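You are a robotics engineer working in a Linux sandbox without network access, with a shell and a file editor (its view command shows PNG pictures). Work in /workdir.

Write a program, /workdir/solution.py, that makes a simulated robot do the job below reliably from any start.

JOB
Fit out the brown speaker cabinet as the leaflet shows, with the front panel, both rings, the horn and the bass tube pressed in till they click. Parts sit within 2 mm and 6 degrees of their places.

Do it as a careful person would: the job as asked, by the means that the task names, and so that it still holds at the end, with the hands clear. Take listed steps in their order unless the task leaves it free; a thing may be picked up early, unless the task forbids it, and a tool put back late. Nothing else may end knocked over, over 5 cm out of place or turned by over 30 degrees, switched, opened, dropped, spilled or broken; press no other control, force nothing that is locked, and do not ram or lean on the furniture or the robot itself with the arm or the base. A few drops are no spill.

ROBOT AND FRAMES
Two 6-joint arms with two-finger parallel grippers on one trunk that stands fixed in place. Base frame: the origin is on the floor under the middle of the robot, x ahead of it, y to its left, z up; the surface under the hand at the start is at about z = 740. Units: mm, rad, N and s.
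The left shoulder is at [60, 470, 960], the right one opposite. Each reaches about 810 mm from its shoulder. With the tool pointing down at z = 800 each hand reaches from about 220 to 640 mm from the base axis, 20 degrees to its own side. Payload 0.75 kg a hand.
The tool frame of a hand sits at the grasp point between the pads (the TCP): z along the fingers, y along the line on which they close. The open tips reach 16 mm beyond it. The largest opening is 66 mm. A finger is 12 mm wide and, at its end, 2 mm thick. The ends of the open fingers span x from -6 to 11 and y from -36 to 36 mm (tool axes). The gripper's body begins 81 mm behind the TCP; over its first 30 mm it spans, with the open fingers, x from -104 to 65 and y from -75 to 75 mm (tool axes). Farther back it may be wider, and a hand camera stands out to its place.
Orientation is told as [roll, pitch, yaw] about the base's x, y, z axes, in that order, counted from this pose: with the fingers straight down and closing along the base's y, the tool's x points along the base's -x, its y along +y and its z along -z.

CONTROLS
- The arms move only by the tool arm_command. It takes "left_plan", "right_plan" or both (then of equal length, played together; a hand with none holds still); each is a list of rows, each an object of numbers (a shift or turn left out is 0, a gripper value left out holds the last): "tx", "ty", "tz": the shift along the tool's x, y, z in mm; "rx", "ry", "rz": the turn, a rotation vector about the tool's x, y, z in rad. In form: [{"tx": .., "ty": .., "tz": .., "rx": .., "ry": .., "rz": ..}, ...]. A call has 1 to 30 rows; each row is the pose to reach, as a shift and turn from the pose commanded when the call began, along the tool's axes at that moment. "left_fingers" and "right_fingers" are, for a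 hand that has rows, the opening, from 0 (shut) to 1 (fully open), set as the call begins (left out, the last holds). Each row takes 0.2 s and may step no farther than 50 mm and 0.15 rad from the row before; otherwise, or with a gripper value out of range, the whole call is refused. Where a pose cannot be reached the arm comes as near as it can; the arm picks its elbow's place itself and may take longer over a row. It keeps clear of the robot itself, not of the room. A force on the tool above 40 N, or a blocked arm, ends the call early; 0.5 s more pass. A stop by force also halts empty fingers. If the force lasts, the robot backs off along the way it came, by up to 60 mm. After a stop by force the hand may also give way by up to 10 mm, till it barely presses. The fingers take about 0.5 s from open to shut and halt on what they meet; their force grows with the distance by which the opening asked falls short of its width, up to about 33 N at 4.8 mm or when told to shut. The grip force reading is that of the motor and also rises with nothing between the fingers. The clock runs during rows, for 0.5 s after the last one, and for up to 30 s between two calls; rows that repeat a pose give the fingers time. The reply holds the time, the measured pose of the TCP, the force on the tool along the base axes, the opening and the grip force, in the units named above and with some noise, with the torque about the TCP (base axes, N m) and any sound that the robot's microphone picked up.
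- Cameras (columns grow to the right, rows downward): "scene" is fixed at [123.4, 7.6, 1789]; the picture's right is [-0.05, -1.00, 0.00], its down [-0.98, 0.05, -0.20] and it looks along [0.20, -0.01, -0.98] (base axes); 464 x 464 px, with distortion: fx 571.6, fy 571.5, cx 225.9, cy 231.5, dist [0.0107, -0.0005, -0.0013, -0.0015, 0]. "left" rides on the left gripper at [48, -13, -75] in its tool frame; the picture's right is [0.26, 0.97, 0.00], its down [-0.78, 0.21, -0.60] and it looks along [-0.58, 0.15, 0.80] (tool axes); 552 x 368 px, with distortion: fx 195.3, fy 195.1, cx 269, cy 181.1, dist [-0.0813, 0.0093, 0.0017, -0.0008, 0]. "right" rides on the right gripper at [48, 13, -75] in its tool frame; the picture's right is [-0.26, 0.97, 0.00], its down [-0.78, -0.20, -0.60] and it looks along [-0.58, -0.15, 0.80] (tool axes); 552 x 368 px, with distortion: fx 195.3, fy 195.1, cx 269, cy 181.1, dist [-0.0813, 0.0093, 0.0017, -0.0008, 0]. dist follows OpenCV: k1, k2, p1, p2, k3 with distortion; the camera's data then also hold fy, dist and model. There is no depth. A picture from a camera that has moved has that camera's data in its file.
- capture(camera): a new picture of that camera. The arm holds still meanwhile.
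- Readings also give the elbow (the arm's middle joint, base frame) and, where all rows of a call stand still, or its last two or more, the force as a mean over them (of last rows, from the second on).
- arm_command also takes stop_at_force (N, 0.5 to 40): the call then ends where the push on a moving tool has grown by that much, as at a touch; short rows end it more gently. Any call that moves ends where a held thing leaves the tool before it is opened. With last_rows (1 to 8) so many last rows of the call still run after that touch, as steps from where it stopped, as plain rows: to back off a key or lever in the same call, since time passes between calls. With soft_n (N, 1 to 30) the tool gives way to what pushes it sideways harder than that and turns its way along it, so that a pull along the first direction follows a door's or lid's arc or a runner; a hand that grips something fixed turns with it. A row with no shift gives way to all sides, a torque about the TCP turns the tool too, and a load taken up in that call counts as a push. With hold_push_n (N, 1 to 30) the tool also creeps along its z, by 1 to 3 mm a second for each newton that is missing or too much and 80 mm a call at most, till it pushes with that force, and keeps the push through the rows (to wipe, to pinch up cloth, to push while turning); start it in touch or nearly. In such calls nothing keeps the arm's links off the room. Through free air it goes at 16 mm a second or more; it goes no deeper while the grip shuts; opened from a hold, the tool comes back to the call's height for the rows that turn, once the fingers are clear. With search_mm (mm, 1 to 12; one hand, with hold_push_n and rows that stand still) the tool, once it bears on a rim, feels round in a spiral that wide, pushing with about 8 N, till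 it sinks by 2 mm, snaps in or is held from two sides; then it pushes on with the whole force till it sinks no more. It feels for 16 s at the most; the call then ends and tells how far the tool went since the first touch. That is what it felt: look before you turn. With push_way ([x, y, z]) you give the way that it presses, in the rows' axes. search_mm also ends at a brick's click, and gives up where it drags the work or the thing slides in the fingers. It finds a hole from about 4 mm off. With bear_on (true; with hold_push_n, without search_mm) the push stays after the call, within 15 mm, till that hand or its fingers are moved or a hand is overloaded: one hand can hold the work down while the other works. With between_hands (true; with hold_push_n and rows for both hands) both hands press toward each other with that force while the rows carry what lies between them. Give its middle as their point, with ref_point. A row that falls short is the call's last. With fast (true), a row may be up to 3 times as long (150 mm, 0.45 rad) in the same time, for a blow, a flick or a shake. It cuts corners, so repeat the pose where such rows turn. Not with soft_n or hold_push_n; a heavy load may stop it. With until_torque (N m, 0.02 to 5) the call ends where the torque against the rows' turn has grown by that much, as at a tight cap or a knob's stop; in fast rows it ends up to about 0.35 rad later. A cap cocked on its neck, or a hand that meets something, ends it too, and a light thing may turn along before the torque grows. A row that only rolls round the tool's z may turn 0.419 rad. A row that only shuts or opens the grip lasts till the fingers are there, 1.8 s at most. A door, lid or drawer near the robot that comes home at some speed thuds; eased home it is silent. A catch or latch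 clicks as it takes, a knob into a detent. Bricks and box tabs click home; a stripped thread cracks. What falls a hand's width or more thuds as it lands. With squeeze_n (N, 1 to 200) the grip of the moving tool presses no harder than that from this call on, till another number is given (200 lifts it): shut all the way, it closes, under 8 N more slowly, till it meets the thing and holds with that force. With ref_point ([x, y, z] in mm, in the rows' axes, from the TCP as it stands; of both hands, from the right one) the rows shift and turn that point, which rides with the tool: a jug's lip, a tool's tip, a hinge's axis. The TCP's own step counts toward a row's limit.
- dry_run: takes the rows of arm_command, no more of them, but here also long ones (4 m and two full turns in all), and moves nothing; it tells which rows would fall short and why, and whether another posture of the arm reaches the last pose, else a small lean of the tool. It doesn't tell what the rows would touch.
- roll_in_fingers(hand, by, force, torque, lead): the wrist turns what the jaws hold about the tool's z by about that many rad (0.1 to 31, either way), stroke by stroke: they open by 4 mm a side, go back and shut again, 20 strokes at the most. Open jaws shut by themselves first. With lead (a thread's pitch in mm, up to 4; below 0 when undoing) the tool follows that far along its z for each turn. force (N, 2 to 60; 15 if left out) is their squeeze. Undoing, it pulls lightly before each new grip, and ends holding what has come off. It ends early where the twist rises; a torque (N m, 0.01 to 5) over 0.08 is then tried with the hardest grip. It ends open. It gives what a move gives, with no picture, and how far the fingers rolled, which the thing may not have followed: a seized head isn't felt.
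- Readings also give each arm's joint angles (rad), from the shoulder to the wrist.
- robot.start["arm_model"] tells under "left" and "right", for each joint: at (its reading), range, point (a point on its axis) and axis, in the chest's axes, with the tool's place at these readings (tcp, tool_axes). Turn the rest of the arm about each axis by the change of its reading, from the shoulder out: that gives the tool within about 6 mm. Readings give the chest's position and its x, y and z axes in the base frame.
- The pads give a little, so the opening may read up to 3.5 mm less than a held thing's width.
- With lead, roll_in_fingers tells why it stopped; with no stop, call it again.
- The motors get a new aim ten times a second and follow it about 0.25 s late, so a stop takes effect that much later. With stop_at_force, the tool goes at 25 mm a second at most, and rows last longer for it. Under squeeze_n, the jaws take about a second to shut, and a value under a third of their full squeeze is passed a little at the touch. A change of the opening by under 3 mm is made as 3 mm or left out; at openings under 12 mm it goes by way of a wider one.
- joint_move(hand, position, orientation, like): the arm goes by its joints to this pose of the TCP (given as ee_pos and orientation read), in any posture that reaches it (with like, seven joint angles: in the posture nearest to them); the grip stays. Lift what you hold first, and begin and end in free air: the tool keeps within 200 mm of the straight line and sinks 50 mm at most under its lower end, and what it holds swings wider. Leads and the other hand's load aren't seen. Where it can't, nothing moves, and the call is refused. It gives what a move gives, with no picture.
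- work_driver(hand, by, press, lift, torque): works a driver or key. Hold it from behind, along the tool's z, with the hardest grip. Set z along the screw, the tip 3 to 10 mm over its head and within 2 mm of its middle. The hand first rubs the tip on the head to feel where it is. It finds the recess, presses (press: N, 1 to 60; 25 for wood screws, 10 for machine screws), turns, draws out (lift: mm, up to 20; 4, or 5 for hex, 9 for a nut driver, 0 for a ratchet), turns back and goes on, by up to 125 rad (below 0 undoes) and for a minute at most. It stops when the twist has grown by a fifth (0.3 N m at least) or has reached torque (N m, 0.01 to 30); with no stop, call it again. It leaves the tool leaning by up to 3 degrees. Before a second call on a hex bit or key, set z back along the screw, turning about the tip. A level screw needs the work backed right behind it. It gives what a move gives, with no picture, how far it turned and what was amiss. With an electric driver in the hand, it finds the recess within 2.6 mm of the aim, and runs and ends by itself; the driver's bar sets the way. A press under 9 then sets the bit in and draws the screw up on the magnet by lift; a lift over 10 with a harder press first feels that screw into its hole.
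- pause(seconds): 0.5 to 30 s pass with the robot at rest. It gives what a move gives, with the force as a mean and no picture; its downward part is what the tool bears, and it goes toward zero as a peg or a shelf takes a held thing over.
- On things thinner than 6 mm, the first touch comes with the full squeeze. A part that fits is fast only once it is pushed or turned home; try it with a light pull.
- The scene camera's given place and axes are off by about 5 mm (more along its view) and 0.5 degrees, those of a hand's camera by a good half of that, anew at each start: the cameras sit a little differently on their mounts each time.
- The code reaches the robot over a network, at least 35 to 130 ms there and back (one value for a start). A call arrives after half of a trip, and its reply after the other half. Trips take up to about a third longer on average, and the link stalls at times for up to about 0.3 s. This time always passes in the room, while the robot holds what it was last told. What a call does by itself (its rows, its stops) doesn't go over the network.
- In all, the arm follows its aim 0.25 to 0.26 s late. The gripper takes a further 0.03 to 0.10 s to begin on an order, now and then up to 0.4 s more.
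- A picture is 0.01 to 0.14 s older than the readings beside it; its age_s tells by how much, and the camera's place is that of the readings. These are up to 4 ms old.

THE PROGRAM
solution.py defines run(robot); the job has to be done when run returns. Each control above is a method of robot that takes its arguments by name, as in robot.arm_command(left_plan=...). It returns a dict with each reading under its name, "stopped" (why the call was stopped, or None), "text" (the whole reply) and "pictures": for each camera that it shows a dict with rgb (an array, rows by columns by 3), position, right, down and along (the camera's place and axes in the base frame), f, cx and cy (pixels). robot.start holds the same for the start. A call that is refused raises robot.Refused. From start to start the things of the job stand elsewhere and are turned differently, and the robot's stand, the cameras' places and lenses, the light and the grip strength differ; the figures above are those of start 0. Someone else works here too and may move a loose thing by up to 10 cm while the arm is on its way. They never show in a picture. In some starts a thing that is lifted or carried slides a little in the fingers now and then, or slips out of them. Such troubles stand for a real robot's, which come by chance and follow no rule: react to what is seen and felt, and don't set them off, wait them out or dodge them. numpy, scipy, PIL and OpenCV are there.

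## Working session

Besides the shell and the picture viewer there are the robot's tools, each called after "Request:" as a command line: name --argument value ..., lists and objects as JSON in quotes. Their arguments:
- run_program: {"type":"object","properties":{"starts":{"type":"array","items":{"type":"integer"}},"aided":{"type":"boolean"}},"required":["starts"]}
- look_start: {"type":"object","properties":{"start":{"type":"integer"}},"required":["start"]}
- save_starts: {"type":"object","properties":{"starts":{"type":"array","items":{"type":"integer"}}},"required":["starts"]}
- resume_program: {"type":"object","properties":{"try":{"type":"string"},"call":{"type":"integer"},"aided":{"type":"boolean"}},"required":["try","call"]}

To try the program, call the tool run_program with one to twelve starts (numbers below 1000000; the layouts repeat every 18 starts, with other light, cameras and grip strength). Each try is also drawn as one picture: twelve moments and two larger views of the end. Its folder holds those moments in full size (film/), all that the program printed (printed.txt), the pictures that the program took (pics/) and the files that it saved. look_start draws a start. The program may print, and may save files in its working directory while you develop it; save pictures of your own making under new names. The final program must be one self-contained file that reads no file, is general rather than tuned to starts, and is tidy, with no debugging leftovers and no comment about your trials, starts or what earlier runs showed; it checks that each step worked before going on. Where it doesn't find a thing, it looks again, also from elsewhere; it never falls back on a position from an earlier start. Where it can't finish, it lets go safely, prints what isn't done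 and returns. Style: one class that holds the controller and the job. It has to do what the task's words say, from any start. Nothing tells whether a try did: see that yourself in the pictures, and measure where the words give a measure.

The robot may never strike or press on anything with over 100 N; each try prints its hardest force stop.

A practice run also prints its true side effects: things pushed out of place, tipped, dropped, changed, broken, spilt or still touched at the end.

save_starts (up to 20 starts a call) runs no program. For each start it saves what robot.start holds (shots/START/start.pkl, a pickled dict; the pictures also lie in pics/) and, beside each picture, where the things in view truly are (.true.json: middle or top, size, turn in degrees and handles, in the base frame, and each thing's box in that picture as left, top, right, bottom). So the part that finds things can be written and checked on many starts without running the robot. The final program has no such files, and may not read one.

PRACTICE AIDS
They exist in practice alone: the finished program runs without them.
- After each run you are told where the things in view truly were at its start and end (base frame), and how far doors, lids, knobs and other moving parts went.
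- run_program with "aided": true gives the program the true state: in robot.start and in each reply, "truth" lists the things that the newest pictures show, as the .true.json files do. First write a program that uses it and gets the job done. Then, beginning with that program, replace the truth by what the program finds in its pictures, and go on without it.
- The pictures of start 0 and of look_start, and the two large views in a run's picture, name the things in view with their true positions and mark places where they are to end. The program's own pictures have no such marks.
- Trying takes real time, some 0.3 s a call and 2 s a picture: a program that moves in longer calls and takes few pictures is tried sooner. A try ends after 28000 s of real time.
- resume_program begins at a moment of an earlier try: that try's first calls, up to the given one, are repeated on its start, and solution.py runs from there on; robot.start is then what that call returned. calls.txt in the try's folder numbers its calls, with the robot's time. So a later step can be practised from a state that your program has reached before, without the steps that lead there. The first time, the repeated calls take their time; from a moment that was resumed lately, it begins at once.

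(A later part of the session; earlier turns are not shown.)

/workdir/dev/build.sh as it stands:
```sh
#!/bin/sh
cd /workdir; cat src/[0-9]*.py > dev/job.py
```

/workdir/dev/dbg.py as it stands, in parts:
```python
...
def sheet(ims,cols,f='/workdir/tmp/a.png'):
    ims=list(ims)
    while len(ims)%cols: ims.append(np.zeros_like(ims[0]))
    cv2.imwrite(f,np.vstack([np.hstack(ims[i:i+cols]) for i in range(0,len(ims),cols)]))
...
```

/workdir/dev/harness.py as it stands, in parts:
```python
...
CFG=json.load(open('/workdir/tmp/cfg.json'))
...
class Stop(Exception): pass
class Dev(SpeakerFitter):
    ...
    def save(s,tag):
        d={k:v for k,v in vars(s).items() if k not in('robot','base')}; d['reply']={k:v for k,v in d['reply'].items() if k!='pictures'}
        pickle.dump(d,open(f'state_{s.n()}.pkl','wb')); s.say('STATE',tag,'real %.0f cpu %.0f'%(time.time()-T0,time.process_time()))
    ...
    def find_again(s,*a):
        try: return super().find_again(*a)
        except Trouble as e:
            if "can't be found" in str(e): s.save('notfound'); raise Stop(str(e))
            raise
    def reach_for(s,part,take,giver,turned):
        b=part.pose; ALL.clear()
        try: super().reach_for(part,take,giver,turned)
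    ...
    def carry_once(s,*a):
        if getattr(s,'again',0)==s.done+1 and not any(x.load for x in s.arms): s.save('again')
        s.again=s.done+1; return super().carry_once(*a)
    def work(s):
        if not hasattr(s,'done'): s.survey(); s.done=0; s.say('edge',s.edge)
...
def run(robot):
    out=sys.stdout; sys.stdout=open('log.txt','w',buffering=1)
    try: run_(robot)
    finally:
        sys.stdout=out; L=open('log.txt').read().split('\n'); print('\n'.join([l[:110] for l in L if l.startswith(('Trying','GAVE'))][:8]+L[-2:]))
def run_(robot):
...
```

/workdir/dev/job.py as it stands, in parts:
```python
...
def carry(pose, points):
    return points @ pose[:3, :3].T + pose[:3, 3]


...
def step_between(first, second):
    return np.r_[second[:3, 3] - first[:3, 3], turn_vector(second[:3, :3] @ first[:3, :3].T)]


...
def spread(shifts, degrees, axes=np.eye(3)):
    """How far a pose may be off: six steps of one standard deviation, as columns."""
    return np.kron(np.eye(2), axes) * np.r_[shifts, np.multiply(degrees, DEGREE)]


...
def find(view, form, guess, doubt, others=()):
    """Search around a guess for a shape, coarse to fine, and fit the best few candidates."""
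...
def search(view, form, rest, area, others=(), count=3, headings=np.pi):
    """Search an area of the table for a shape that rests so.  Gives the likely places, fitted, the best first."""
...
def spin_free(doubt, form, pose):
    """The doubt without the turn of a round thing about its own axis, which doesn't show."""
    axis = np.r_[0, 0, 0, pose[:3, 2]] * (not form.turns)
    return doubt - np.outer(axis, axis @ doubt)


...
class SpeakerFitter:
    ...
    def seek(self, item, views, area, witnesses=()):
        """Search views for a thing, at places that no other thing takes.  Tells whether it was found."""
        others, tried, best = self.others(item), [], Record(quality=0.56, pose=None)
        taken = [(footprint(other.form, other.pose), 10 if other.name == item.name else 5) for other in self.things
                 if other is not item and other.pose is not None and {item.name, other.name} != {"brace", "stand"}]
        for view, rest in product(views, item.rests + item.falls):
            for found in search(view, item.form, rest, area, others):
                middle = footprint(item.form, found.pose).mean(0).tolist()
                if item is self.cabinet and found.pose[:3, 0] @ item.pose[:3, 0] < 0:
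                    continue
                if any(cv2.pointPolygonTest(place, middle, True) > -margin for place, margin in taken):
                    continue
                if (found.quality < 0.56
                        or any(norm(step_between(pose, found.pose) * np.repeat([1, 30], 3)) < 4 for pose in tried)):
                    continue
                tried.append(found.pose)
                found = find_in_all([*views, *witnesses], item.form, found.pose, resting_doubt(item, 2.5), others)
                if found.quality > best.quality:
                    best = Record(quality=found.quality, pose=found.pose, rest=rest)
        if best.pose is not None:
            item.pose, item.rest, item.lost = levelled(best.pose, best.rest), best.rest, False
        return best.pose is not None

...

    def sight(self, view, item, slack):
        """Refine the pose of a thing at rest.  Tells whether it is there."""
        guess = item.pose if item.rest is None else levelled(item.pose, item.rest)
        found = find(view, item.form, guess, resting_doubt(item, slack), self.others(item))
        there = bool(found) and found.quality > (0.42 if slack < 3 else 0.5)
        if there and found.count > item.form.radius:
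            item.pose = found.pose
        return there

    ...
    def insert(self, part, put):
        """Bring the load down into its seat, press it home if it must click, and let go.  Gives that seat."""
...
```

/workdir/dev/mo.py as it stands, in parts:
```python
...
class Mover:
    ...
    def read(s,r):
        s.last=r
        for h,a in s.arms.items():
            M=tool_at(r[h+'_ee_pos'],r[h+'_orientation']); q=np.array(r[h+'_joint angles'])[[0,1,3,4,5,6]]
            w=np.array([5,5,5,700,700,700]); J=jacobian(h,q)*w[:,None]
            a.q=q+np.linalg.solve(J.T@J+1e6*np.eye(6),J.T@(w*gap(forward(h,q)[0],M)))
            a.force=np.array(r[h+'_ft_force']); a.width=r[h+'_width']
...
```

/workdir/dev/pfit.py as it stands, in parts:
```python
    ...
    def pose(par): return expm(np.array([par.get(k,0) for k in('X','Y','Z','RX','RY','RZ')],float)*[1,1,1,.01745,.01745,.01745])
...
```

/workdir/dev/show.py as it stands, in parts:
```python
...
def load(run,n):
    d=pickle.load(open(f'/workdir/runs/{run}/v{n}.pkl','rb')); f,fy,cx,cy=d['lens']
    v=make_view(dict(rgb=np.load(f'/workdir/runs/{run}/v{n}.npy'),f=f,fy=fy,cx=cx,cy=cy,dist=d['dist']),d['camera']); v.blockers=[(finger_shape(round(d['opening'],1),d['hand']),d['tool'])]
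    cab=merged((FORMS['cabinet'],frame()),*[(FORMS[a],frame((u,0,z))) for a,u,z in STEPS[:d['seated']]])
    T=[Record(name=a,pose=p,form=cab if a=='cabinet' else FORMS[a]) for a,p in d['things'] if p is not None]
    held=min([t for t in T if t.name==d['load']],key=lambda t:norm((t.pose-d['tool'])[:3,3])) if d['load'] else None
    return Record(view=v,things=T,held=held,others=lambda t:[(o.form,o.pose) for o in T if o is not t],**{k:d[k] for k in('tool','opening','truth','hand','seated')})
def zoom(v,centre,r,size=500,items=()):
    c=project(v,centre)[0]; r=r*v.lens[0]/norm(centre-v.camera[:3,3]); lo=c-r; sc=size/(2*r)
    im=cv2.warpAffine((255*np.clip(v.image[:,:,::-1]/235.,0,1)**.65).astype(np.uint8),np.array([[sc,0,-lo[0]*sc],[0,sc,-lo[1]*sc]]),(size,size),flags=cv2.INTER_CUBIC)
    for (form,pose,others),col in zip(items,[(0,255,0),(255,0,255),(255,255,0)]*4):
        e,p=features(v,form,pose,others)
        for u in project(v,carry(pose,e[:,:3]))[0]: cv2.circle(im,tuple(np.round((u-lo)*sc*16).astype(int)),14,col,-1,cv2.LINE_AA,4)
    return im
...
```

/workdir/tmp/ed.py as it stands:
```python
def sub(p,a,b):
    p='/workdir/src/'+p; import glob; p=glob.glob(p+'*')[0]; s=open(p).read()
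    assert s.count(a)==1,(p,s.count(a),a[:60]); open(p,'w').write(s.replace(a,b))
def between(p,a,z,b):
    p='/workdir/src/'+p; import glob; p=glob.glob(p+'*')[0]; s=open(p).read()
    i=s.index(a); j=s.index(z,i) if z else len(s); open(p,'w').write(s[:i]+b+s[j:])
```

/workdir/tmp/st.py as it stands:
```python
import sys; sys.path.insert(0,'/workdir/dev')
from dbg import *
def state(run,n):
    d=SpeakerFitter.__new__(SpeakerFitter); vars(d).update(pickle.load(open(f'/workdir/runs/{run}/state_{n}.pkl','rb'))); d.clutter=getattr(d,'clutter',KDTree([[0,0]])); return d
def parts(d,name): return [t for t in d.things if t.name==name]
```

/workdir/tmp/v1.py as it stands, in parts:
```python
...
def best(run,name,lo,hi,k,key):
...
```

```bash
cd /workdir; cat > tmp/q.py <<'E'
from st import *
from show import load,zoom
ims=[]
for run,n,name,c in(('053_start129',315,'woofer',(388,-191)),('053_start136',199,'woofer',(314,-297)),('053_start129',168,'tweeter',(580,-195))):
    d=load(run,n); rest=TUMBLES[name][0]; F=FORMS[name]
    f=search(d.view,F,rest,[(c[0]-25,c[0]+25),(c[1]-25,c[1]+25)],[],6)[0]; print(f.quality,f.on_edge,f.colour)
    g=find(d.view,F,f.pose,spin_free(spread([3]*3,[6]*3),F,f.pose)); print(g.quality,step_between(f.pose,g.pose))
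    ims+=[zoom(d.view,carry(f.pose,15*Z),38,440,it) for it in([],[(F,f.pose,[])])]
sheet(ims[::2]+ims[1::2],3)
E
OMP_NUM_THREADS=1 python3 tmp/q.py
```

```text
0.7424344620673068 0.8103717080432856 0.8802361835021902
0.7332263017497755 [ 0.1   0.05 -0.63 -0.01 -0.   -0.  ]
0.5949386236452077 0.7380251882230567 0.7230319761029941
0.6047851917978704 [ 0.2   0.16 -1.23  0.    0.   -0.  ]
0.4784341265701053 0.5620067164805025 0.7875658588114897
0.47530638315809143 [ 0.89 -0.21 -0.45 -0.01  0.01  0.01]
```

View /workdir/tmp/a.png

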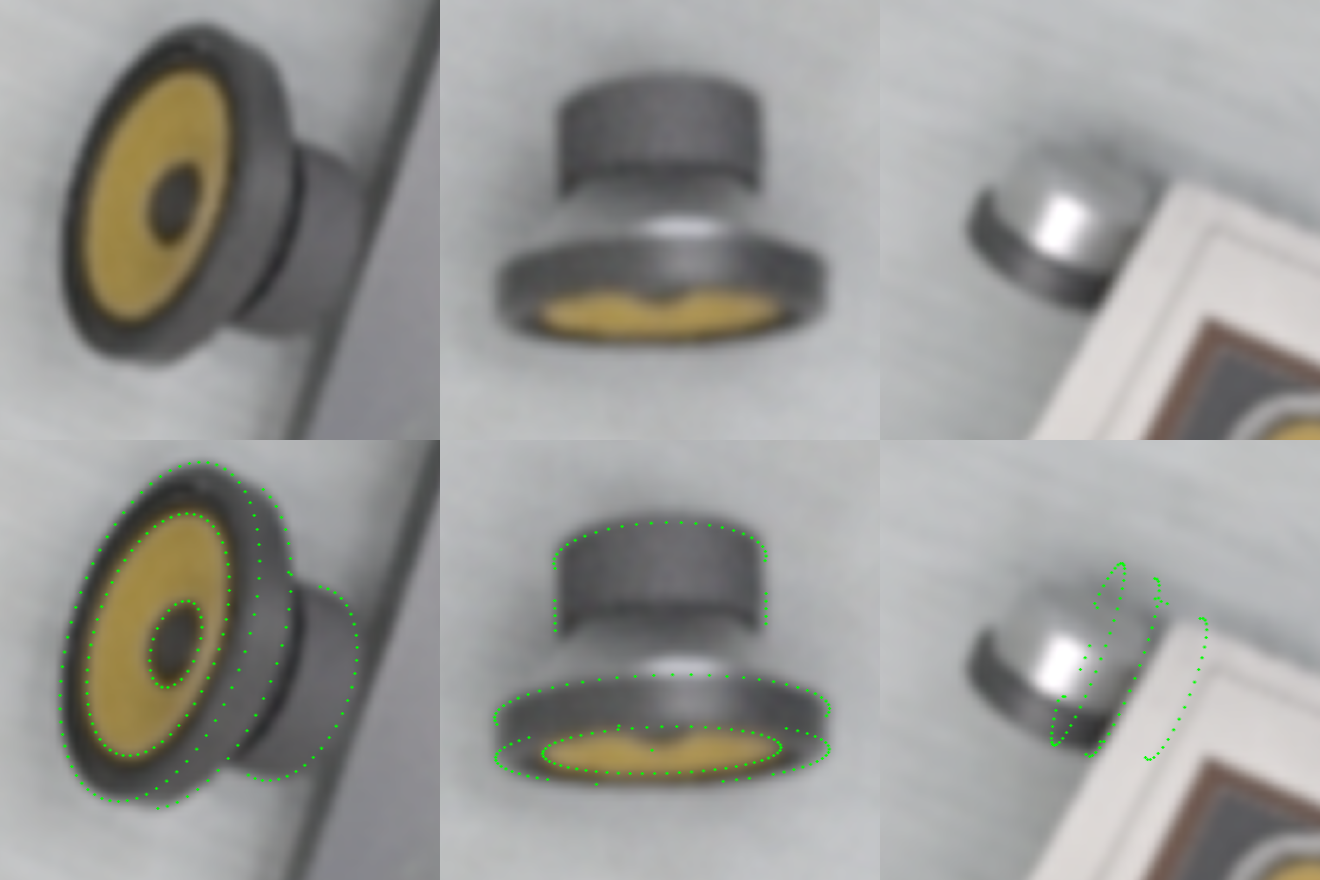

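```bash
cd /workdir; python3 - <<'E'
import sys; sys.path.insert(0,'/workdir/tmp')
from ed import *
sub('50','''                if found.quality > best.quality:
                    best''','''                if found.quality > best.quality and (found.quality > 0.7 or not self.is_foreign(found.pose[:3, 3])):
                    best''')
sub('50','''    def sight(self, view''','''    def is_foreign(self, place):
        """Whether the survey leaves it open that a leaflet or a thing of another job is at a place."""
        if self.clutter is None:
            return False
        return carry(inv(self.leaflet.pose), place)[0] > 0 or self.clutter.query(place[:2])[0] < 8

    def sight(self, view''')
p='/workdir/dev/harness.py'; s=open(p).read()
s=s.replace("""            if "can't be found" in str(e): s.save('notfound'); raise Stop(str(e))
""","""            if "can't be found" in str(e):
                s.save('notfound'); s.nf=getattr(s,'nf',0)+1
                if s.nf>1: raise Stop(str(e))
""")
s=s.replace("""        if getattr(s,'again',0)==s.done+1 and not any(x.load for x in s.arms): s.save('again')
""","""        if getattr(s,'again',0)==s.done+1 and not any(x.load for x in s.arms): s.save('again')
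        if time.time()-T0>CFG.get('limit',3300): raise Stop('time')
""")
s=s.replace("""[l[:110] for l in L if l.startswith(('Trying','GAVE'))][:8]+L[-2:]""","""[l[:110] for l in L if l.startswith('GAVE')]+[f"{sum(l.startswith('Trying') for l in L)} retries, {sum('DROPPED' in l for l in L)} drops"]+L[-2:]""")
open(p,'w').write(s)
E
sh dev/build.sh; echo '{"until": 12, "state": {}, "exp": "/workdir/tmp/drop.py", "first": {"141": 0, "143": 0, "145": 0, "146": 0, "147": 2, "149": 2, "151": 3, "152": 5, "155": 5, "157": 6}}' > tmp/cfg.json
```

```text
(no output)
```

Request:
run_program --starts '[141,143,145,146,147,149,151,152,155,157]' --aided true

```text
start 141: the program ran to its end; ended at 1065 s after 466 calls; force stops 0; side effects: none; picture: runs/054_start141/film.png
truly, at the start (base frame, mm): brown speaker cabinet middle [392.0, -105.0, 771.0], turned -92.0 degrees; green crossover board middle [578.0, 171.0, 751.0], turned 89.0 degrees; foam block middle [295.0, 109.0, 758.0], turned 169.0 degrees; cabinet brace middle [389.0, 101.0, 768.0], turned -75.0 degrees; cabinet brace middle [435.0, 114.0, 768.0], turned -75.0 degrees; woofer middle [300.0, -380.0, 756.0], turned 51.0 degrees; woofer middle [408.0, -325.0, 756.0], turned 112.0 degrees; tweeter middle [568.0, -374.0, 752.0], turned 131.0 degrees; grey front panel middle [382.0, -219.0, 748.0], turned -81.0 degrees; silver trim ring middle [307.0, -8.0, 745.0], turned -107.0 degrees; silver trim ring middle [393.0, -10.0, 745.0], turned -78.0 degrees; red tweeter horn middle [465.0, 34.0, 747.0], turned -177.0 degrees; black bass tube middle [457.0, 185.0, 754.0], turned 70.0 degrees; speaker leaflet middle [616.0, -99.0, 887.0], turned -86.0 degrees; brace stand middle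 [412.0, 108.0, 748.0], turned -75.0 degrees; black heat sink middle [375.0, 295.0, 758.0], turned -82.0 degrees
truly, at the end (base frame, mm): brown speaker cabinet middle [392.0, -105.0, 771.0], turned -92.0 degrees; green crossover board middle [376.0, -105.0, 769.0], turned -92.0 degrees; foam block middle [463.0, -107.0, 766.0], turned -91.0 degrees; cabinet brace middle [426.0, -106.0, 771.0], turned -92.0 degrees; cabinet brace middle [326.0, -104.0, 771.0], turned -92.0 degrees; woofer middle [300.0, -380.0, 756.0], turned 51.0 degrees; woofer middle [408.0, -325.0, 756.0], turned 112.0 degrees; tweeter middle [568.0, -374.0, 752.0], turned 131.0 degrees; grey front panel middle [389.0, -47.0, 769.0], turned -95.0 degrees; silver trim ring middle [306.0, -8.0, 745.0], turned -107.0 degrees; silver trim ring middle [393.0, -9.0, 745.0], turned -78.0 degrees; red tweeter horn middle [465.0, 34.0, 747.0], turned -177.0 degrees; black bass tube middle [457.0, 185.0, 754.0], turned 70.0 degrees; speaker leaflet middle [616.0, -99.0, 887.0], turned -86.0 degrees; blue capacitor middle [305.0, 465.0, 756.0], turned -55.0 degrees; mixer chassis middle [375.0, 630.0, 764.0], turned -90.0 degrees
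GAVE UP the panel isn't seen in its place
16 retries, 5 drops
 466  1064s pictures 113 real 1317 cpu 194 MB 307

start 143: the program ran to its end; ended at 2331 s after 1292 calls; force stops 0; side effects: none; picture: runs/054_start143/film.png
truly, at the start (base frame, mm): brown speaker cabinet middle [378.0, -92.0, 771.0], turned -85.0 degrees; green crossover board middle [352.0, 93.0, 751.0], turned 63.0 degrees; foam block middle [317.0, 176.0, 758.0], turned -72.0 degrees; cabinet brace middle [450.0, 79.0, 768.0], turned -83.0 degrees; cabinet brace middle [498.0, 85.0, 768.0], turned -83.0 degrees; woofer middle [522.0, -320.0, 756.0], turned -86.0 degrees; woofer middle [387.0, -332.0, 756.0], turned -120.0 degrees; tweeter middle [296.0, -323.0, 752.0], turned -39.0 degrees; grey front panel middle [380.0, -234.0, 748.0], turned -97.0 degrees; silver trim ring middle [303.0, 20.0, 745.0], turned -86.0 degrees; silver trim ring middle [384.0, 14.0, 745.0], turned -80.0 degrees; red tweeter horn middle [474.0, 6.0, 747.0], turned -115.0 degrees; black bass tube middle [404.0, 211.0, 754.0], turned -26.0 degrees; brace stand middle [474.0, 82.0, 748.0], turned -83.0 degrees; speaker leaflet middle [619.0, 22.0, 887.0], turned -94.0 degrees; black heat sink middle [375.0, 295.0, 758.0], turned -82.0 degrees
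truly, at the end (base frame, mm): brown speaker cabinet middle [379.0, -91.0, 771.0], turned -84.0 degrees; cabinet brace middle [313.0, -98.0, 771.0], turned -84.0 degrees; woofer middle [444.0, -84.0, 804.0], turned -27.0 degrees; woofer middle [342.0, -95.0, 804.0], turned -97.0 degrees; tweeter middle [393.0, -90.0, 812.0], turned -81.0 degrees; grey front panel middle [379.0, -91.0, 804.0], turned -84.0 degrees; silver trim ring middle [342.0, -94.0, 817.0], turned -126.0 degrees; silver trim ring middle [443.0, -84.0, 817.0], turned -144.0 degrees; red tweeter horn middle [393.0, -89.0, 819.0], turned -75.0 degrees; brace stand middle [474.0, 82.0, 748.0], turned -84.0 degrees; speaker leaflet middle [619.0, 22.0, 887.0], turned -94.0 degrees; black keypad middle [418.0, -645.0, 783.0], turned -90.0 degrees; red front cover middle [445.0, -645.0, 780.0], turned -90.0 degrees; black heat sink middle [375.0, 295.0, 758.0], turned -82.0 degrees; small phone screen middle [467.0, -645.0, 782.0], turned -90.0 degrees; phone holder middle [445.0, -645.0, 762.0], turned -90.0 degrees
GAVE UP the tube can't be found
28 retries, 12 drops
1292  2331s pictures 258 real 2631 cpu 310 MB 361

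start 145: the program ran to its end; ended at 1143 s after 432 calls; force stops 0; side effects: none; picture: runs/054_start145/film.png
truly, at the start (base frame, mm): brown speaker cabinet middle [404.0, -158.0, 771.0], turned -94.0 degrees; green crossover board middle [326.0, 110.0, 751.0], turned -36.0 degrees; foam block middle [403.0, 51.0, 758.0], turned -66.0 degrees; cabinet brace middle [461.0, 40.0, 768.0], turned -90.0 degrees; cabinet brace middle [509.0, 40.0, 768.0], turned -90.0 degrees; woofer middle [320.0, -408.0, 756.0], turned 57.0 degrees; woofer middle [414.0, -375.0, 756.0], turned 90.0 degrees; tweeter middle [582.0, -308.0, 752.0], turned -97.0 degrees; grey front panel middle [390.0, -273.0, 748.0], turned -87.0 degrees; silver trim ring middle [329.0, -50.0, 745.0], turned -95.0 degrees; silver trim ring middle [414.0, -40.0, 745.0], turned -84.0 degrees; red tweeter horn middle [497.0, -71.0, 747.0], turned -87.0 degrees; black bass tube middle [488.0, 127.0, 754.0], turned 176.0 degrees; brace stand middle [485.0, 40.0, 748.0], turned -90.0 degrees; black heat sink middle [375.0, 245.0, 758.0], turned -82.0 degrees; speaker leaflet middle [604.0, -49.0, 887.0], turned -90.0 degrees
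truly, at the end (base frame, mm): brown speaker cabinet middle [404.0, -158.0, 771.0], turned -94.0 degrees; green crossover board middle [326.0, 110.0, 751.0], turned -36.0 degrees; foam block middle [477.0, -127.0, 820.0], turned -90.0 degrees; cabinet brace middle [338.0, -153.0, 771.0], turned 86.0 degrees; cabinet brace middle [439.0, -165.0, 777.0], turned 114.0 degrees; woofer middle [320.0, -408.0, 756.0], turned 57.0 degrees; woofer middle [414.0, -375.0, 756.0], turned 90.0 degrees; tweeter middle [582.0, -308.0, 752.0], turned -97.0 degrees; grey front panel middle [390.0, -273.0, 748.0], turned -87.0 degrees; silver trim ring middle [329.0, -50.0, 745.0], turned -95.0 degrees; silver trim ring middle [414.0, -40.0, 745.0], turned -84.0 degrees; red tweeter horn middle [497.0, -71.0, 747.0], turned -87.0 degrees; black bass tube middle [488.0, 127.0, 754.0], turned 176.0 degrees; brace stand middle [485.0, 40.0, 748.0], turned -90.0 degrees; speaker leaflet middle [604.0, -49.0, 887.0], turned -90.0 degrees; black keypad middle [418.0, -695.0, 783.0], turned -90.0 degrees
GAVE UP the foam can't be found
10 retries, 3 drops
 432  1143s pictures 116 real 1375 cpu 194 MB 289

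start 146: the program ran to its end; ended at 1260 s after 504 calls; force stops 0; side effects: none; picture: runs/054_start146/film.png
truly, at the start (base frame, mm): brown speaker cabinet middle [401.0, -48.0, 771.0], turned -91.0 degrees; green crossover board middle [348.0, 176.0, 751.0], turned -110.0 degrees; foam block middle [361.0, 248.0, 758.0], turned 1.0 degrees; cabinet brace middle [459.0, 137.0, 768.0], turned -101.0 degrees; cabinet brace middle [506.0, 128.0, 768.0], turned -101.0 degrees; woofer middle [281.0, -343.0, 756.0], turned -43.0 degrees; woofer middle [500.0, -309.0, 756.0], turned 167.0 degrees; tweeter middle [333.0, -252.0, 752.0], turned -8.0 degrees; grey front panel middle [416.0, -151.0, 748.0], turned -82.0 degrees; silver trim ring middle [299.0, 86.0, 745.0], turned -78.0 degrees; silver trim ring middle [391.0, 53.0, 745.0], turned -92.0 degrees; red tweeter horn middle [465.0, 42.0, 747.0], turned 95.0 degrees; black bass tube middle [464.0, 276.0, 754.0], turned -49.0 degrees; speaker leaflet middle [622.0, -64.0, 887.0], turned -93.0 degrees; brace stand middle [483.0, 132.0, 748.0], turned -101.0 degrees; orange scrap tray middle [445.0, -400.0, 751.0], turned -90.0 degrees
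truly, at the end (base frame, mm): brown speaker cabinet middle [401.0, -47.0, 771.0], turned -91.0 degrees; green crossover board middle [392.0, 56.0, 761.0], turned -98.0 degrees; foam block middle [473.0, -50.0, 766.0], turned 89.0 degrees; cabinet brace middle [436.0, -49.0, 771.0], turned -91.0 degrees; cabinet brace middle [335.0, -45.0, 771.0], turned -91.0 degrees; woofer middle [281.0, -343.0, 756.0], turned -43.0 degrees; woofer middle [500.0, -309.0, 756.0], turned 167.0 degrees; tweeter middle [333.0, -252.0, 752.0], turned -8.0 degrees; grey front panel middle [416.0, -151.0, 748.0], turned -82.0 degrees; silver trim ring middle [299.0, 86.0, 745.0], turned -78.0 degrees; silver trim ring middle [391.0, 54.0, 745.0], turned -90.0 degrees; red tweeter horn middle [465.0, 42.0, 747.0], turned 95.0 degrees; black bass tube middle [464.0, 276.0, 754.0], turned -49.0 degrees; brace stand middle [479.0, 134.0, 748.0], turned -101.0 degrees; black keypad middle [418.0, -595.0, 783.0], turned -90.0 degrees; red front cover middle [445.0, -595.0, 780.0], turned -90.0 degrees
GAVE UP the board can't be found
6 retries, 4 drops
 504  1259s pictures 127 real 1619 cpu 308 MB 311

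start 147: the program ran to its end; ended at 1124 s after 458 calls; force stops 0; side effects: none; picture: runs/054_start147/film.png
truly, at the start (base frame, mm): brown speaker cabinet middle [427.0, -9.0, 771.0], turned -91.0 degrees; green crossover board middle [363.0, 205.0, 751.0], turned -172.0 degrees; foam block middle [299.0, 267.0, 758.0], turned -96.0 degrees; cabinet brace middle [485.0, 229.0, 768.0], turned -82.0 degrees; cabinet brace middle [532.0, 236.0, 768.0], turned -82.0 degrees; woofer middle [380.0, -250.0, 756.0], turned 68.0 degrees; woofer middle [495.0, -265.0, 756.0], turned 95.0 degrees; tweeter middle [289.0, -254.0, 752.0], turned -166.0 degrees; grey front panel middle [395.0, -135.0, 748.0], turned -78.0 degrees; silver trim ring middle [295.0, 81.0, 745.0], turned -98.0 degrees; silver trim ring middle [390.0, 122.0, 745.0], turned -101.0 degrees; red tweeter horn middle [468.0, 134.0, 747.0], turned -111.0 degrees; black bass tube middle [294.0, 178.0, 754.0], turned 102.0 degrees; black heat sink middle [375.0, 395.0, 758.0], turned -82.0 degrees; brace stand middle [508.0, 232.0, 748.0], turned -82.0 degrees; red fuse middle [310.0, 445.0, 756.0], turned -90.0 degrees
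truly, at the end (base frame, mm): brown speaker cabinet middle [427.0, -9.0, 771.0], turned -91.0 degrees; green crossover board middle [401.0, 124.0, 761.0], turned -124.0 degrees; foam block middle [499.0, -11.0, 766.0], turned -91.0 degrees; cabinet brace middle [361.0, -7.0, 771.0], turned -91.0 degrees; cabinet brace middle [463.0, -9.0, 771.0], turned 89.0 degrees; woofer middle [380.0, -250.0, 756.0], turned 68.0 degrees; woofer middle [495.0, -265.0, 756.0], turned 95.0 degrees; tweeter middle [289.0, -254.0, 752.0], turned -166.0 degrees; grey front panel middle [395.0, -135.0, 748.0], turned -78.0 degrees; silver trim ring middle [295.0, 81.0, 745.0], turned -98.0 degrees; silver trim ring middle [392.0, 125.0, 745.0], turned -94.0 degrees; red tweeter horn middle [468.0, 134.0, 747.0], turned -111.0 degrees; black bass tube middle [382.0, 176.0, 754.0], turned 90.0 degrees; brace stand middle [508.0, 232.0, 748.0], turned -82.0 degrees; black keypad middle [418.0, -545.0, 783.0], turned -90.0 degrees; speaker leaflet middle [631.0, 30.0, 887.0], turned -90.0 degrees
GAVE UP the board can't be found
3 retries, 2 drops
 458  1123s pictures 110 real 1523 cpu 290 MB 304

start 149: the program ran to its end; ended at 2126 s after 1261 calls; force stops 0; side effects: none; picture: runs/054_start149/film.png
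truly, at the start (base frame, mm): brown speaker cabinet middle [520.0, -61.0, 771.0], turned -95.0 degrees; green crossover board middle [431.0, 137.0, 751.0], turned -65.0 degrees; foam block middle [496.0, 159.0, 758.0], turned 84.0 degrees; cabinet brace middle [559.0, 180.0, 768.0], turned -84.0 degrees; cabinet brace middle [607.0, 185.0, 768.0], turned -84.0 degrees; woofer middle [482.0, -297.0, 756.0], turned 69.0 degrees; woofer middle [583.0, -282.0, 756.0], turned 60.0 degrees; tweeter middle [403.0, -277.0, 752.0], turned 99.0 degrees; grey front panel middle [535.0, -192.0, 748.0], turned -92.0 degrees; silver trim ring middle [402.0, 49.0, 745.0], turned -15.0 degrees; silver trim ring middle [487.0, 63.0, 745.0], turned -91.0 degrees; red tweeter horn middle [572.0, 45.0, 747.0], turned 48.0 degrees; black bass tube middle [395.0, 274.0, 754.0], turned -135.0 degrees; brace stand middle [583.0, 182.0, 748.0], turned -84.0 degrees; red fuse middle [410.0, 395.0, 756.0], turned -90.0 degrees; fuse stand middle [410.0, 395.0, 746.0], turned -90.0 degrees
truly, at the end (base frame, mm): brown speaker cabinet middle [522.0, -63.0, 771.0], turned -95.0 degrees; cabinet brace middle [456.0, -57.0, 771.0], turned -95.0 degrees; woofer middle [586.0, -69.0, 804.0], turned -47.0 degrees; woofer middle [485.0, -59.0, 804.0], turned 84.0 degrees; tweeter middle [536.0, -64.0, 812.0], turned -125.0 degrees; grey front panel middle [522.0, -63.0, 804.0], turned -95.0 degrees; silver trim ring middle [485.0, -59.0, 817.0], turned -50.0 degrees; silver trim ring middle [586.0, -69.0, 817.0], turned -113.0 degrees; red tweeter horn middle [536.0, -64.0, 819.0], turned 28.0 degrees; black bass tube middle [436.0, -55.0, 798.0], turned 46.0 degrees; blue capacitor middle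 [405.0, 515.0, 756.0], turned -55.0 degrees; blue capacitor middle [405.0, 460.0, 756.0], turned -140.0 degrees; black keypad middle [518.0, -595.0, 783.0], turned -90.0 degrees; mixer chassis middle [475.0, 680.0, 764.0], turned -90.0 degrees; radio module middle [475.0, 490.0, 748.0], turned -96.0 degrees; red fuse middle [410.0, 395.0, 756.0], turned -90.0 degrees
16 retries, 10 drops
1261  2126s pictures 223 real 2341 cpu 267 MB 412

start 151: the program ran to its end; ended at 1659 s after 983 calls; force stops 0; side effects: none; picture: runs/054_start151/film.png
truly, at the start (base frame, mm): brown speaker cabinet middle [457.0, -40.0, 771.0], turned -86.0 degrees; green crossover board middle [378.0, 126.0, 751.0], turned -79.0 degrees; foam block middle [546.0, 219.0, 758.0], turned 128.0 degrees; cabinet brace middle [522.0, 137.0, 768.0], turned -90.0 degrees; cabinet brace middle [570.0, 137.0, 768.0], turned -90.0 degrees; woofer middle [323.0, -230.0, 756.0], turned -3.0 degrees; woofer middle [485.0, -303.0, 756.0], turned -57.0 degrees; tweeter middle [653.0, -247.0, 752.0], turned -9.0 degrees; grey front panel middle [425.0, -142.0, 748.0], turned -95.0 degrees; silver trim ring middle [365.0, 55.0, 745.0], turned -90.0 degrees; silver trim ring middle [456.0, 74.0, 745.0], turned -77.0 degrees; red tweeter horn middle [554.0, 64.0, 747.0], turned -62.0 degrees; black bass tube middle [444.0, 189.0, 754.0], turned -171.0 degrees; black heat sink middle [425.0, 345.0, 758.0], turned -82.0 degrees; brace stand middle [546.0, 137.0, 748.0], turned -90.0 degrees; red fuse middle [360.0, 395.0, 756.0], turned -90.0 degrees
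truly, at the end (base frame, mm): brown speaker cabinet middle [456.0, -40.0, 771.0], turned -86.0 degrees; woofer middle [521.0, -35.0, 804.0], turned 78.0 degrees; woofer middle [419.0, -42.0, 804.0], turned -30.0 degrees; tweeter middle [470.0, -39.0, 812.0], turned -58.0 degrees; grey front panel middle [456.0, -40.0, 804.0], turned -86.0 degrees; silver trim ring middle [419.0, -42.0, 817.0], turned -125.0 degrees; silver trim ring middle [521.0, -36.0, 817.0], turned -26.0 degrees; red tweeter horn middle [470.0, -39.0, 819.0], turned -11.0 degrees; black bass tube middle [370.0, -46.0, 798.0], turned 68.0 degrees; black keypad middle [468.0, -595.0, 783.0], turned -90.0 degrees; red front cover middle [495.0, -595.0, 780.0], turned -90.0 degrees; small phone screen middle [517.0, -595.0, 782.0], turned -90.0 degrees; phone holder middle [495.0, -595.0, 762.0], turned -90.0 degrees; grey parts rest middle [480.0, -700.0, 746.0], turned -90.0 degrees; corroded phone board middle [506.0, -490.0, 755.0], turned -90.0 degrees; blue board rest middle [505.0, -490.0, 746.0], turned -90.0 degrees
17 retries, 9 drops
 983  1659s pictures 168 real 1968 cpu 219 MB 453

start 152: the program ran to its end; ended at 1474 s after 751 calls; force stops 0; side effects: none; picture: runs/054_start152/film.png
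truly, at the start (base frame, mm): brown speaker cabinet middle [438.0, -157.0, 771.0], turned -88.0 degrees; green crossover board middle [378.0, 59.0, 751.0], turned 134.0 degrees; foam block middle [356.0, 225.0, 758.0], turned -150.0 degrees; cabinet brace middle [517.0, 56.0, 768.0], turned -85.0 degrees; cabinet brace middle [565.0, 60.0, 768.0], turned -85.0 degrees; woofer middle [360.0, -433.0, 756.0], turned -17.0 degrees; woofer middle [619.0, -388.0, 756.0], turned -176.0 degrees; tweeter middle [533.0, -328.0, 752.0], turned -20.0 degrees; grey front panel middle [441.0, -249.0, 748.0], turned -89.0 degrees; silver trim ring middle [355.0, -23.0, 745.0], turned -22.0 degrees; silver trim ring middle [454.0, -42.0, 745.0], turned -76.0 degrees; red tweeter horn middle [545.0, -74.0, 747.0], turned -107.0 degrees; black bass tube middle [450.0, 98.0, 754.0], turned -137.0 degrees; black heat sink middle [425.0, 245.0, 758.0], turned -82.0 degrees; brace stand middle [541.0, 58.0, 748.0], turned -85.0 degrees; red fuse middle [360.0, 295.0, 756.0], turned -90.0 degrees
truly, at the end (base frame, mm): brown speaker cabinet middle [438.0, -157.0, 771.0], turned -88.0 degrees; foam block middle [509.0, -155.0, 766.0], turned -87.0 degrees; woofer middle [354.0, -1.0, 766.0], turned 118.0 degrees; woofer middle [401.0, -159.0, 804.0], turned 173.0 degrees; tweeter middle [452.0, -157.0, 812.0], turned 52.0 degrees; grey front panel middle [438.0, -157.0, 804.0], turned -88.0 degrees; silver trim ring middle [351.0, -1.0, 745.0], turned -8.0 degrees; silver trim ring middle [454.0, -42.0, 745.0], turned -76.0 degrees; red tweeter horn middle [545.0, -74.0, 747.0], turned -107.0 degrees; black bass tube middle [450.0, 98.0, 754.0], turned -137.0 degrees; brace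 stand middle [542.0, 58.0, 748.0], turned -85.0 degrees; black keypad middle [468.0, -695.0, 783.0], turned -90.0 degrees; red front cover middle [495.0, -695.0, 780.0], turned -90.0 degrees; corroded phone board middle [506.0, -590.0, 755.0], turned -90.0 degrees; blue board rest middle [505.0, -590.0, 746.0], turned -90.0 degrees; small phone screen middle [517.0, -695.0, 782.0], turned -90.0 degrees
GAVE UP the woofer can't be found
8 retries, 3 drops
 751  1474s pictures 151 real 1776 cpu 207 MB 281

start 155: the program ran to its end; ended at 1103 s after 716 calls; force stops 0; side effects: none; picture: runs/054_start155/film.png
truly, at the start (base frame, mm): brown speaker cabinet middle [438.0, -215.0, 771.0], turned -92.0 degrees; green crossover board middle [360.0, 26.0, 751.0], turned 94.0 degrees; foam block middle [395.0, 125.0, 758.0], turned -8.0 degrees; cabinet brace middle [451.0, 40.0, 768.0], turned -81.0 degrees; cabinet brace middle [499.0, 47.0, 768.0], turned -81.0 degrees; woofer middle [363.0, -466.0, 756.0], turned 146.0 degrees; woofer middle [539.0, -434.0, 756.0], turned 66.0 degrees; tweeter middle [655.0, -427.0, 752.0], turned 79.0 degrees; grey front panel middle [497.0, -343.0, 748.0], turned -91.0 degrees; silver trim ring middle [343.0, -113.0, 745.0], turned -94.0 degrees; silver trim ring middle [440.0, -117.0, 745.0], turned 105.0 degrees; red tweeter horn middle [556.0, -127.0, 747.0], turned 59.0 degrees; black bass tube middle [539.0, 163.0, 754.0], turned -177.0 degrees; black heat sink middle [425.0, 195.0, 758.0], turned -82.0 degrees; brace stand middle [475.0, 44.0, 748.0], turned -81.0 degrees; red fuse middle [360.0, 245.0, 756.0], turned -90.0 degrees
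truly, at the end (base frame, mm): brown speaker cabinet middle [438.0, -215.0, 771.0], turned -92.0 degrees; woofer middle [402.0, -214.0, 804.0], turned -170.0 degrees; woofer middle [503.0, -218.0, 804.0], turned -62.0 degrees; tweeter middle [453.0, -215.0, 812.0], turned -30.0 degrees; grey front panel middle [438.0, -215.0, 804.0], turned -92.0 degrees; silver trim ring middle [401.0, -214.0, 817.0], turned -129.0 degrees; silver trim ring middle [503.0, -218.0, 817.0], turned 58.0 degrees; red tweeter horn middle [452.0, -216.0, 819.0], turned -75.0 degrees; black bass tube middle [352.0, -212.0, 798.0], turned -69.0 degrees; mixer chassis middle [425.0, 530.0, 764.0], turned -90.0 degrees; black keypad middle [468.0, -745.0, 783.0], turned -90.0 degrees; orange scrap tray middle [495.0, -550.0, 751.0], turned -90.0 degrees; corroded phone board middle [506.0, -640.0, 755.0], turned -90.0 degrees; blue capacitor middle [355.0, 365.0, 756.0], turned -55.0 degrees; blue board rest middle [505.0, -640.0, 746.0], turned -90.0 degrees; red front cover middle [495.0, -745.0, 780.0], turned -90.0 degrees
10 retries, 7 drops
 716  1103s pictures 125 real 1428 cpu 135 MB 425

start 157: the program ran to its end; ended at 1512 s after 967 calls; force stops 0; side effects: none; picture: runs/054_start157/film.png
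truly, at the start (base frame, mm): brown speaker cabinet middle [455.0, -50.0, 771.0], turned -90.0 degrees; green crossover board middle [550.0, 223.0, 751.0], turned 34.0 degrees; foam block middle [454.0, 216.0, 758.0], turned 111.0 degrees; cabinet brace middle [511.0, 140.0, 768.0], turned -90.0 degrees; cabinet brace middle [559.0, 140.0, 768.0], turned -90.0 degrees; woofer middle [300.0, -293.0, 756.0], turned 43.0 degrees; woofer middle [516.0, -256.0, 756.0], turned 55.0 degrees; tweeter middle [388.0, -237.0, 752.0], turned -112.0 degrees; grey front panel middle [436.0, -150.0, 748.0], turned -81.0 degrees; silver trim ring middle [368.0, 49.0, 745.0], turned -113.0 degrees; silver trim ring middle [458.0, 68.0, 745.0], turned -1.0 degrees; red tweeter horn middle [549.0, 39.0, 747.0], turned -95.0 degrees; black bass tube middle [360.0, 136.0, 754.0], turned -10.0 degrees; brace stand middle [535.0, 140.0, 748.0], turned -90.0 degrees; black heat sink middle [425.0, 345.0, 758.0], turned -82.0 degrees; speaker leaflet middle [651.0, -91.0, 887.0], turned -90.0 degrees
truly, at the end (base frame, mm): brown speaker cabinet middle [454.0, -49.0, 771.0], turned -90.0 degrees; woofer middle [520.0, -49.0, 804.0], turned 129.0 degrees; woofer middle [417.0, -49.0, 804.0], turned 61.0 degrees; tweeter middle [468.0, -49.0, 812.0], turned -101.0 degrees; grey front panel middle [454.0, -49.0, 804.0], turned -90.0 degrees; silver trim ring middle [417.0, -50.0, 817.0], turned -71.0 degrees; silver trim ring middle [519.0, -49.0, 817.0], turned -111.0 degrees; red tweeter horn middle [468.0, -49.0, 819.0], turned -90.0 degrees; black bass tube middle [368.0, -50.0, 798.0], turned -157.0 degrees; blue capacitor middle [355.0, 460.0, 756.0], turned -140.0 degrees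; black keypad middle [468.0, -595.0, 783.0], turned -90.0 degrees; radio module middle [425.0, 490.0, 748.0], turned -96.0 degrees; red fuse middle [360.0, 395.0, 756.0], turned -90.0 degrees; red front cover middle [495.0, -595.0, 780.0], turned -90.0 degrees; fuse stand middle [360.0, 395.0, 746.0], turned -90.0 degrees; small phone screen middle [517.0, -595.0, 782.0], turned -90.0 degrees
9 retries, 6 drops
 967  1512s pictures 161 real 1849 cpu 203 MB 462
```

```bash
cd /workdir; ls; wc -l src/*; cat tmp/cfg.json; ls -d runs/054* 2>/dev/null || ls | head -50
```

```text
dev
pics
runs
shots
solution.py
src
src_bak_2045
src_bak_2340
start0
tmp
   337 src/10_geometry.py
    43 src/15_hand.py
   168 src/20_things.py
    87 src/25_grasps.py
   287 src/30_vision.py
    88 src/35_calibration.py
   211 src/40_motion.py
   258 src/50_sight.py
   148 src/60_plan.py
   253 src/70_handling.py
    91 src/80_job.py
  1971 total
{"until": 12, "state": {}, "exp": "/workdir/tmp/drop.py", "first": {"141": 0, "143": 0, "145": 0, "146": 0, "147": 2, "149": 2, "151": 3, "152": 5, "155": 5, "157": 6}}
runs/054_start141
runs/054_start143
runs/054_start145
runs/054_start146
runs/054_start147
runs/054_start149
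runs/054_start151
runs/054_start152
runs/054_start155
runs/054_start157
```

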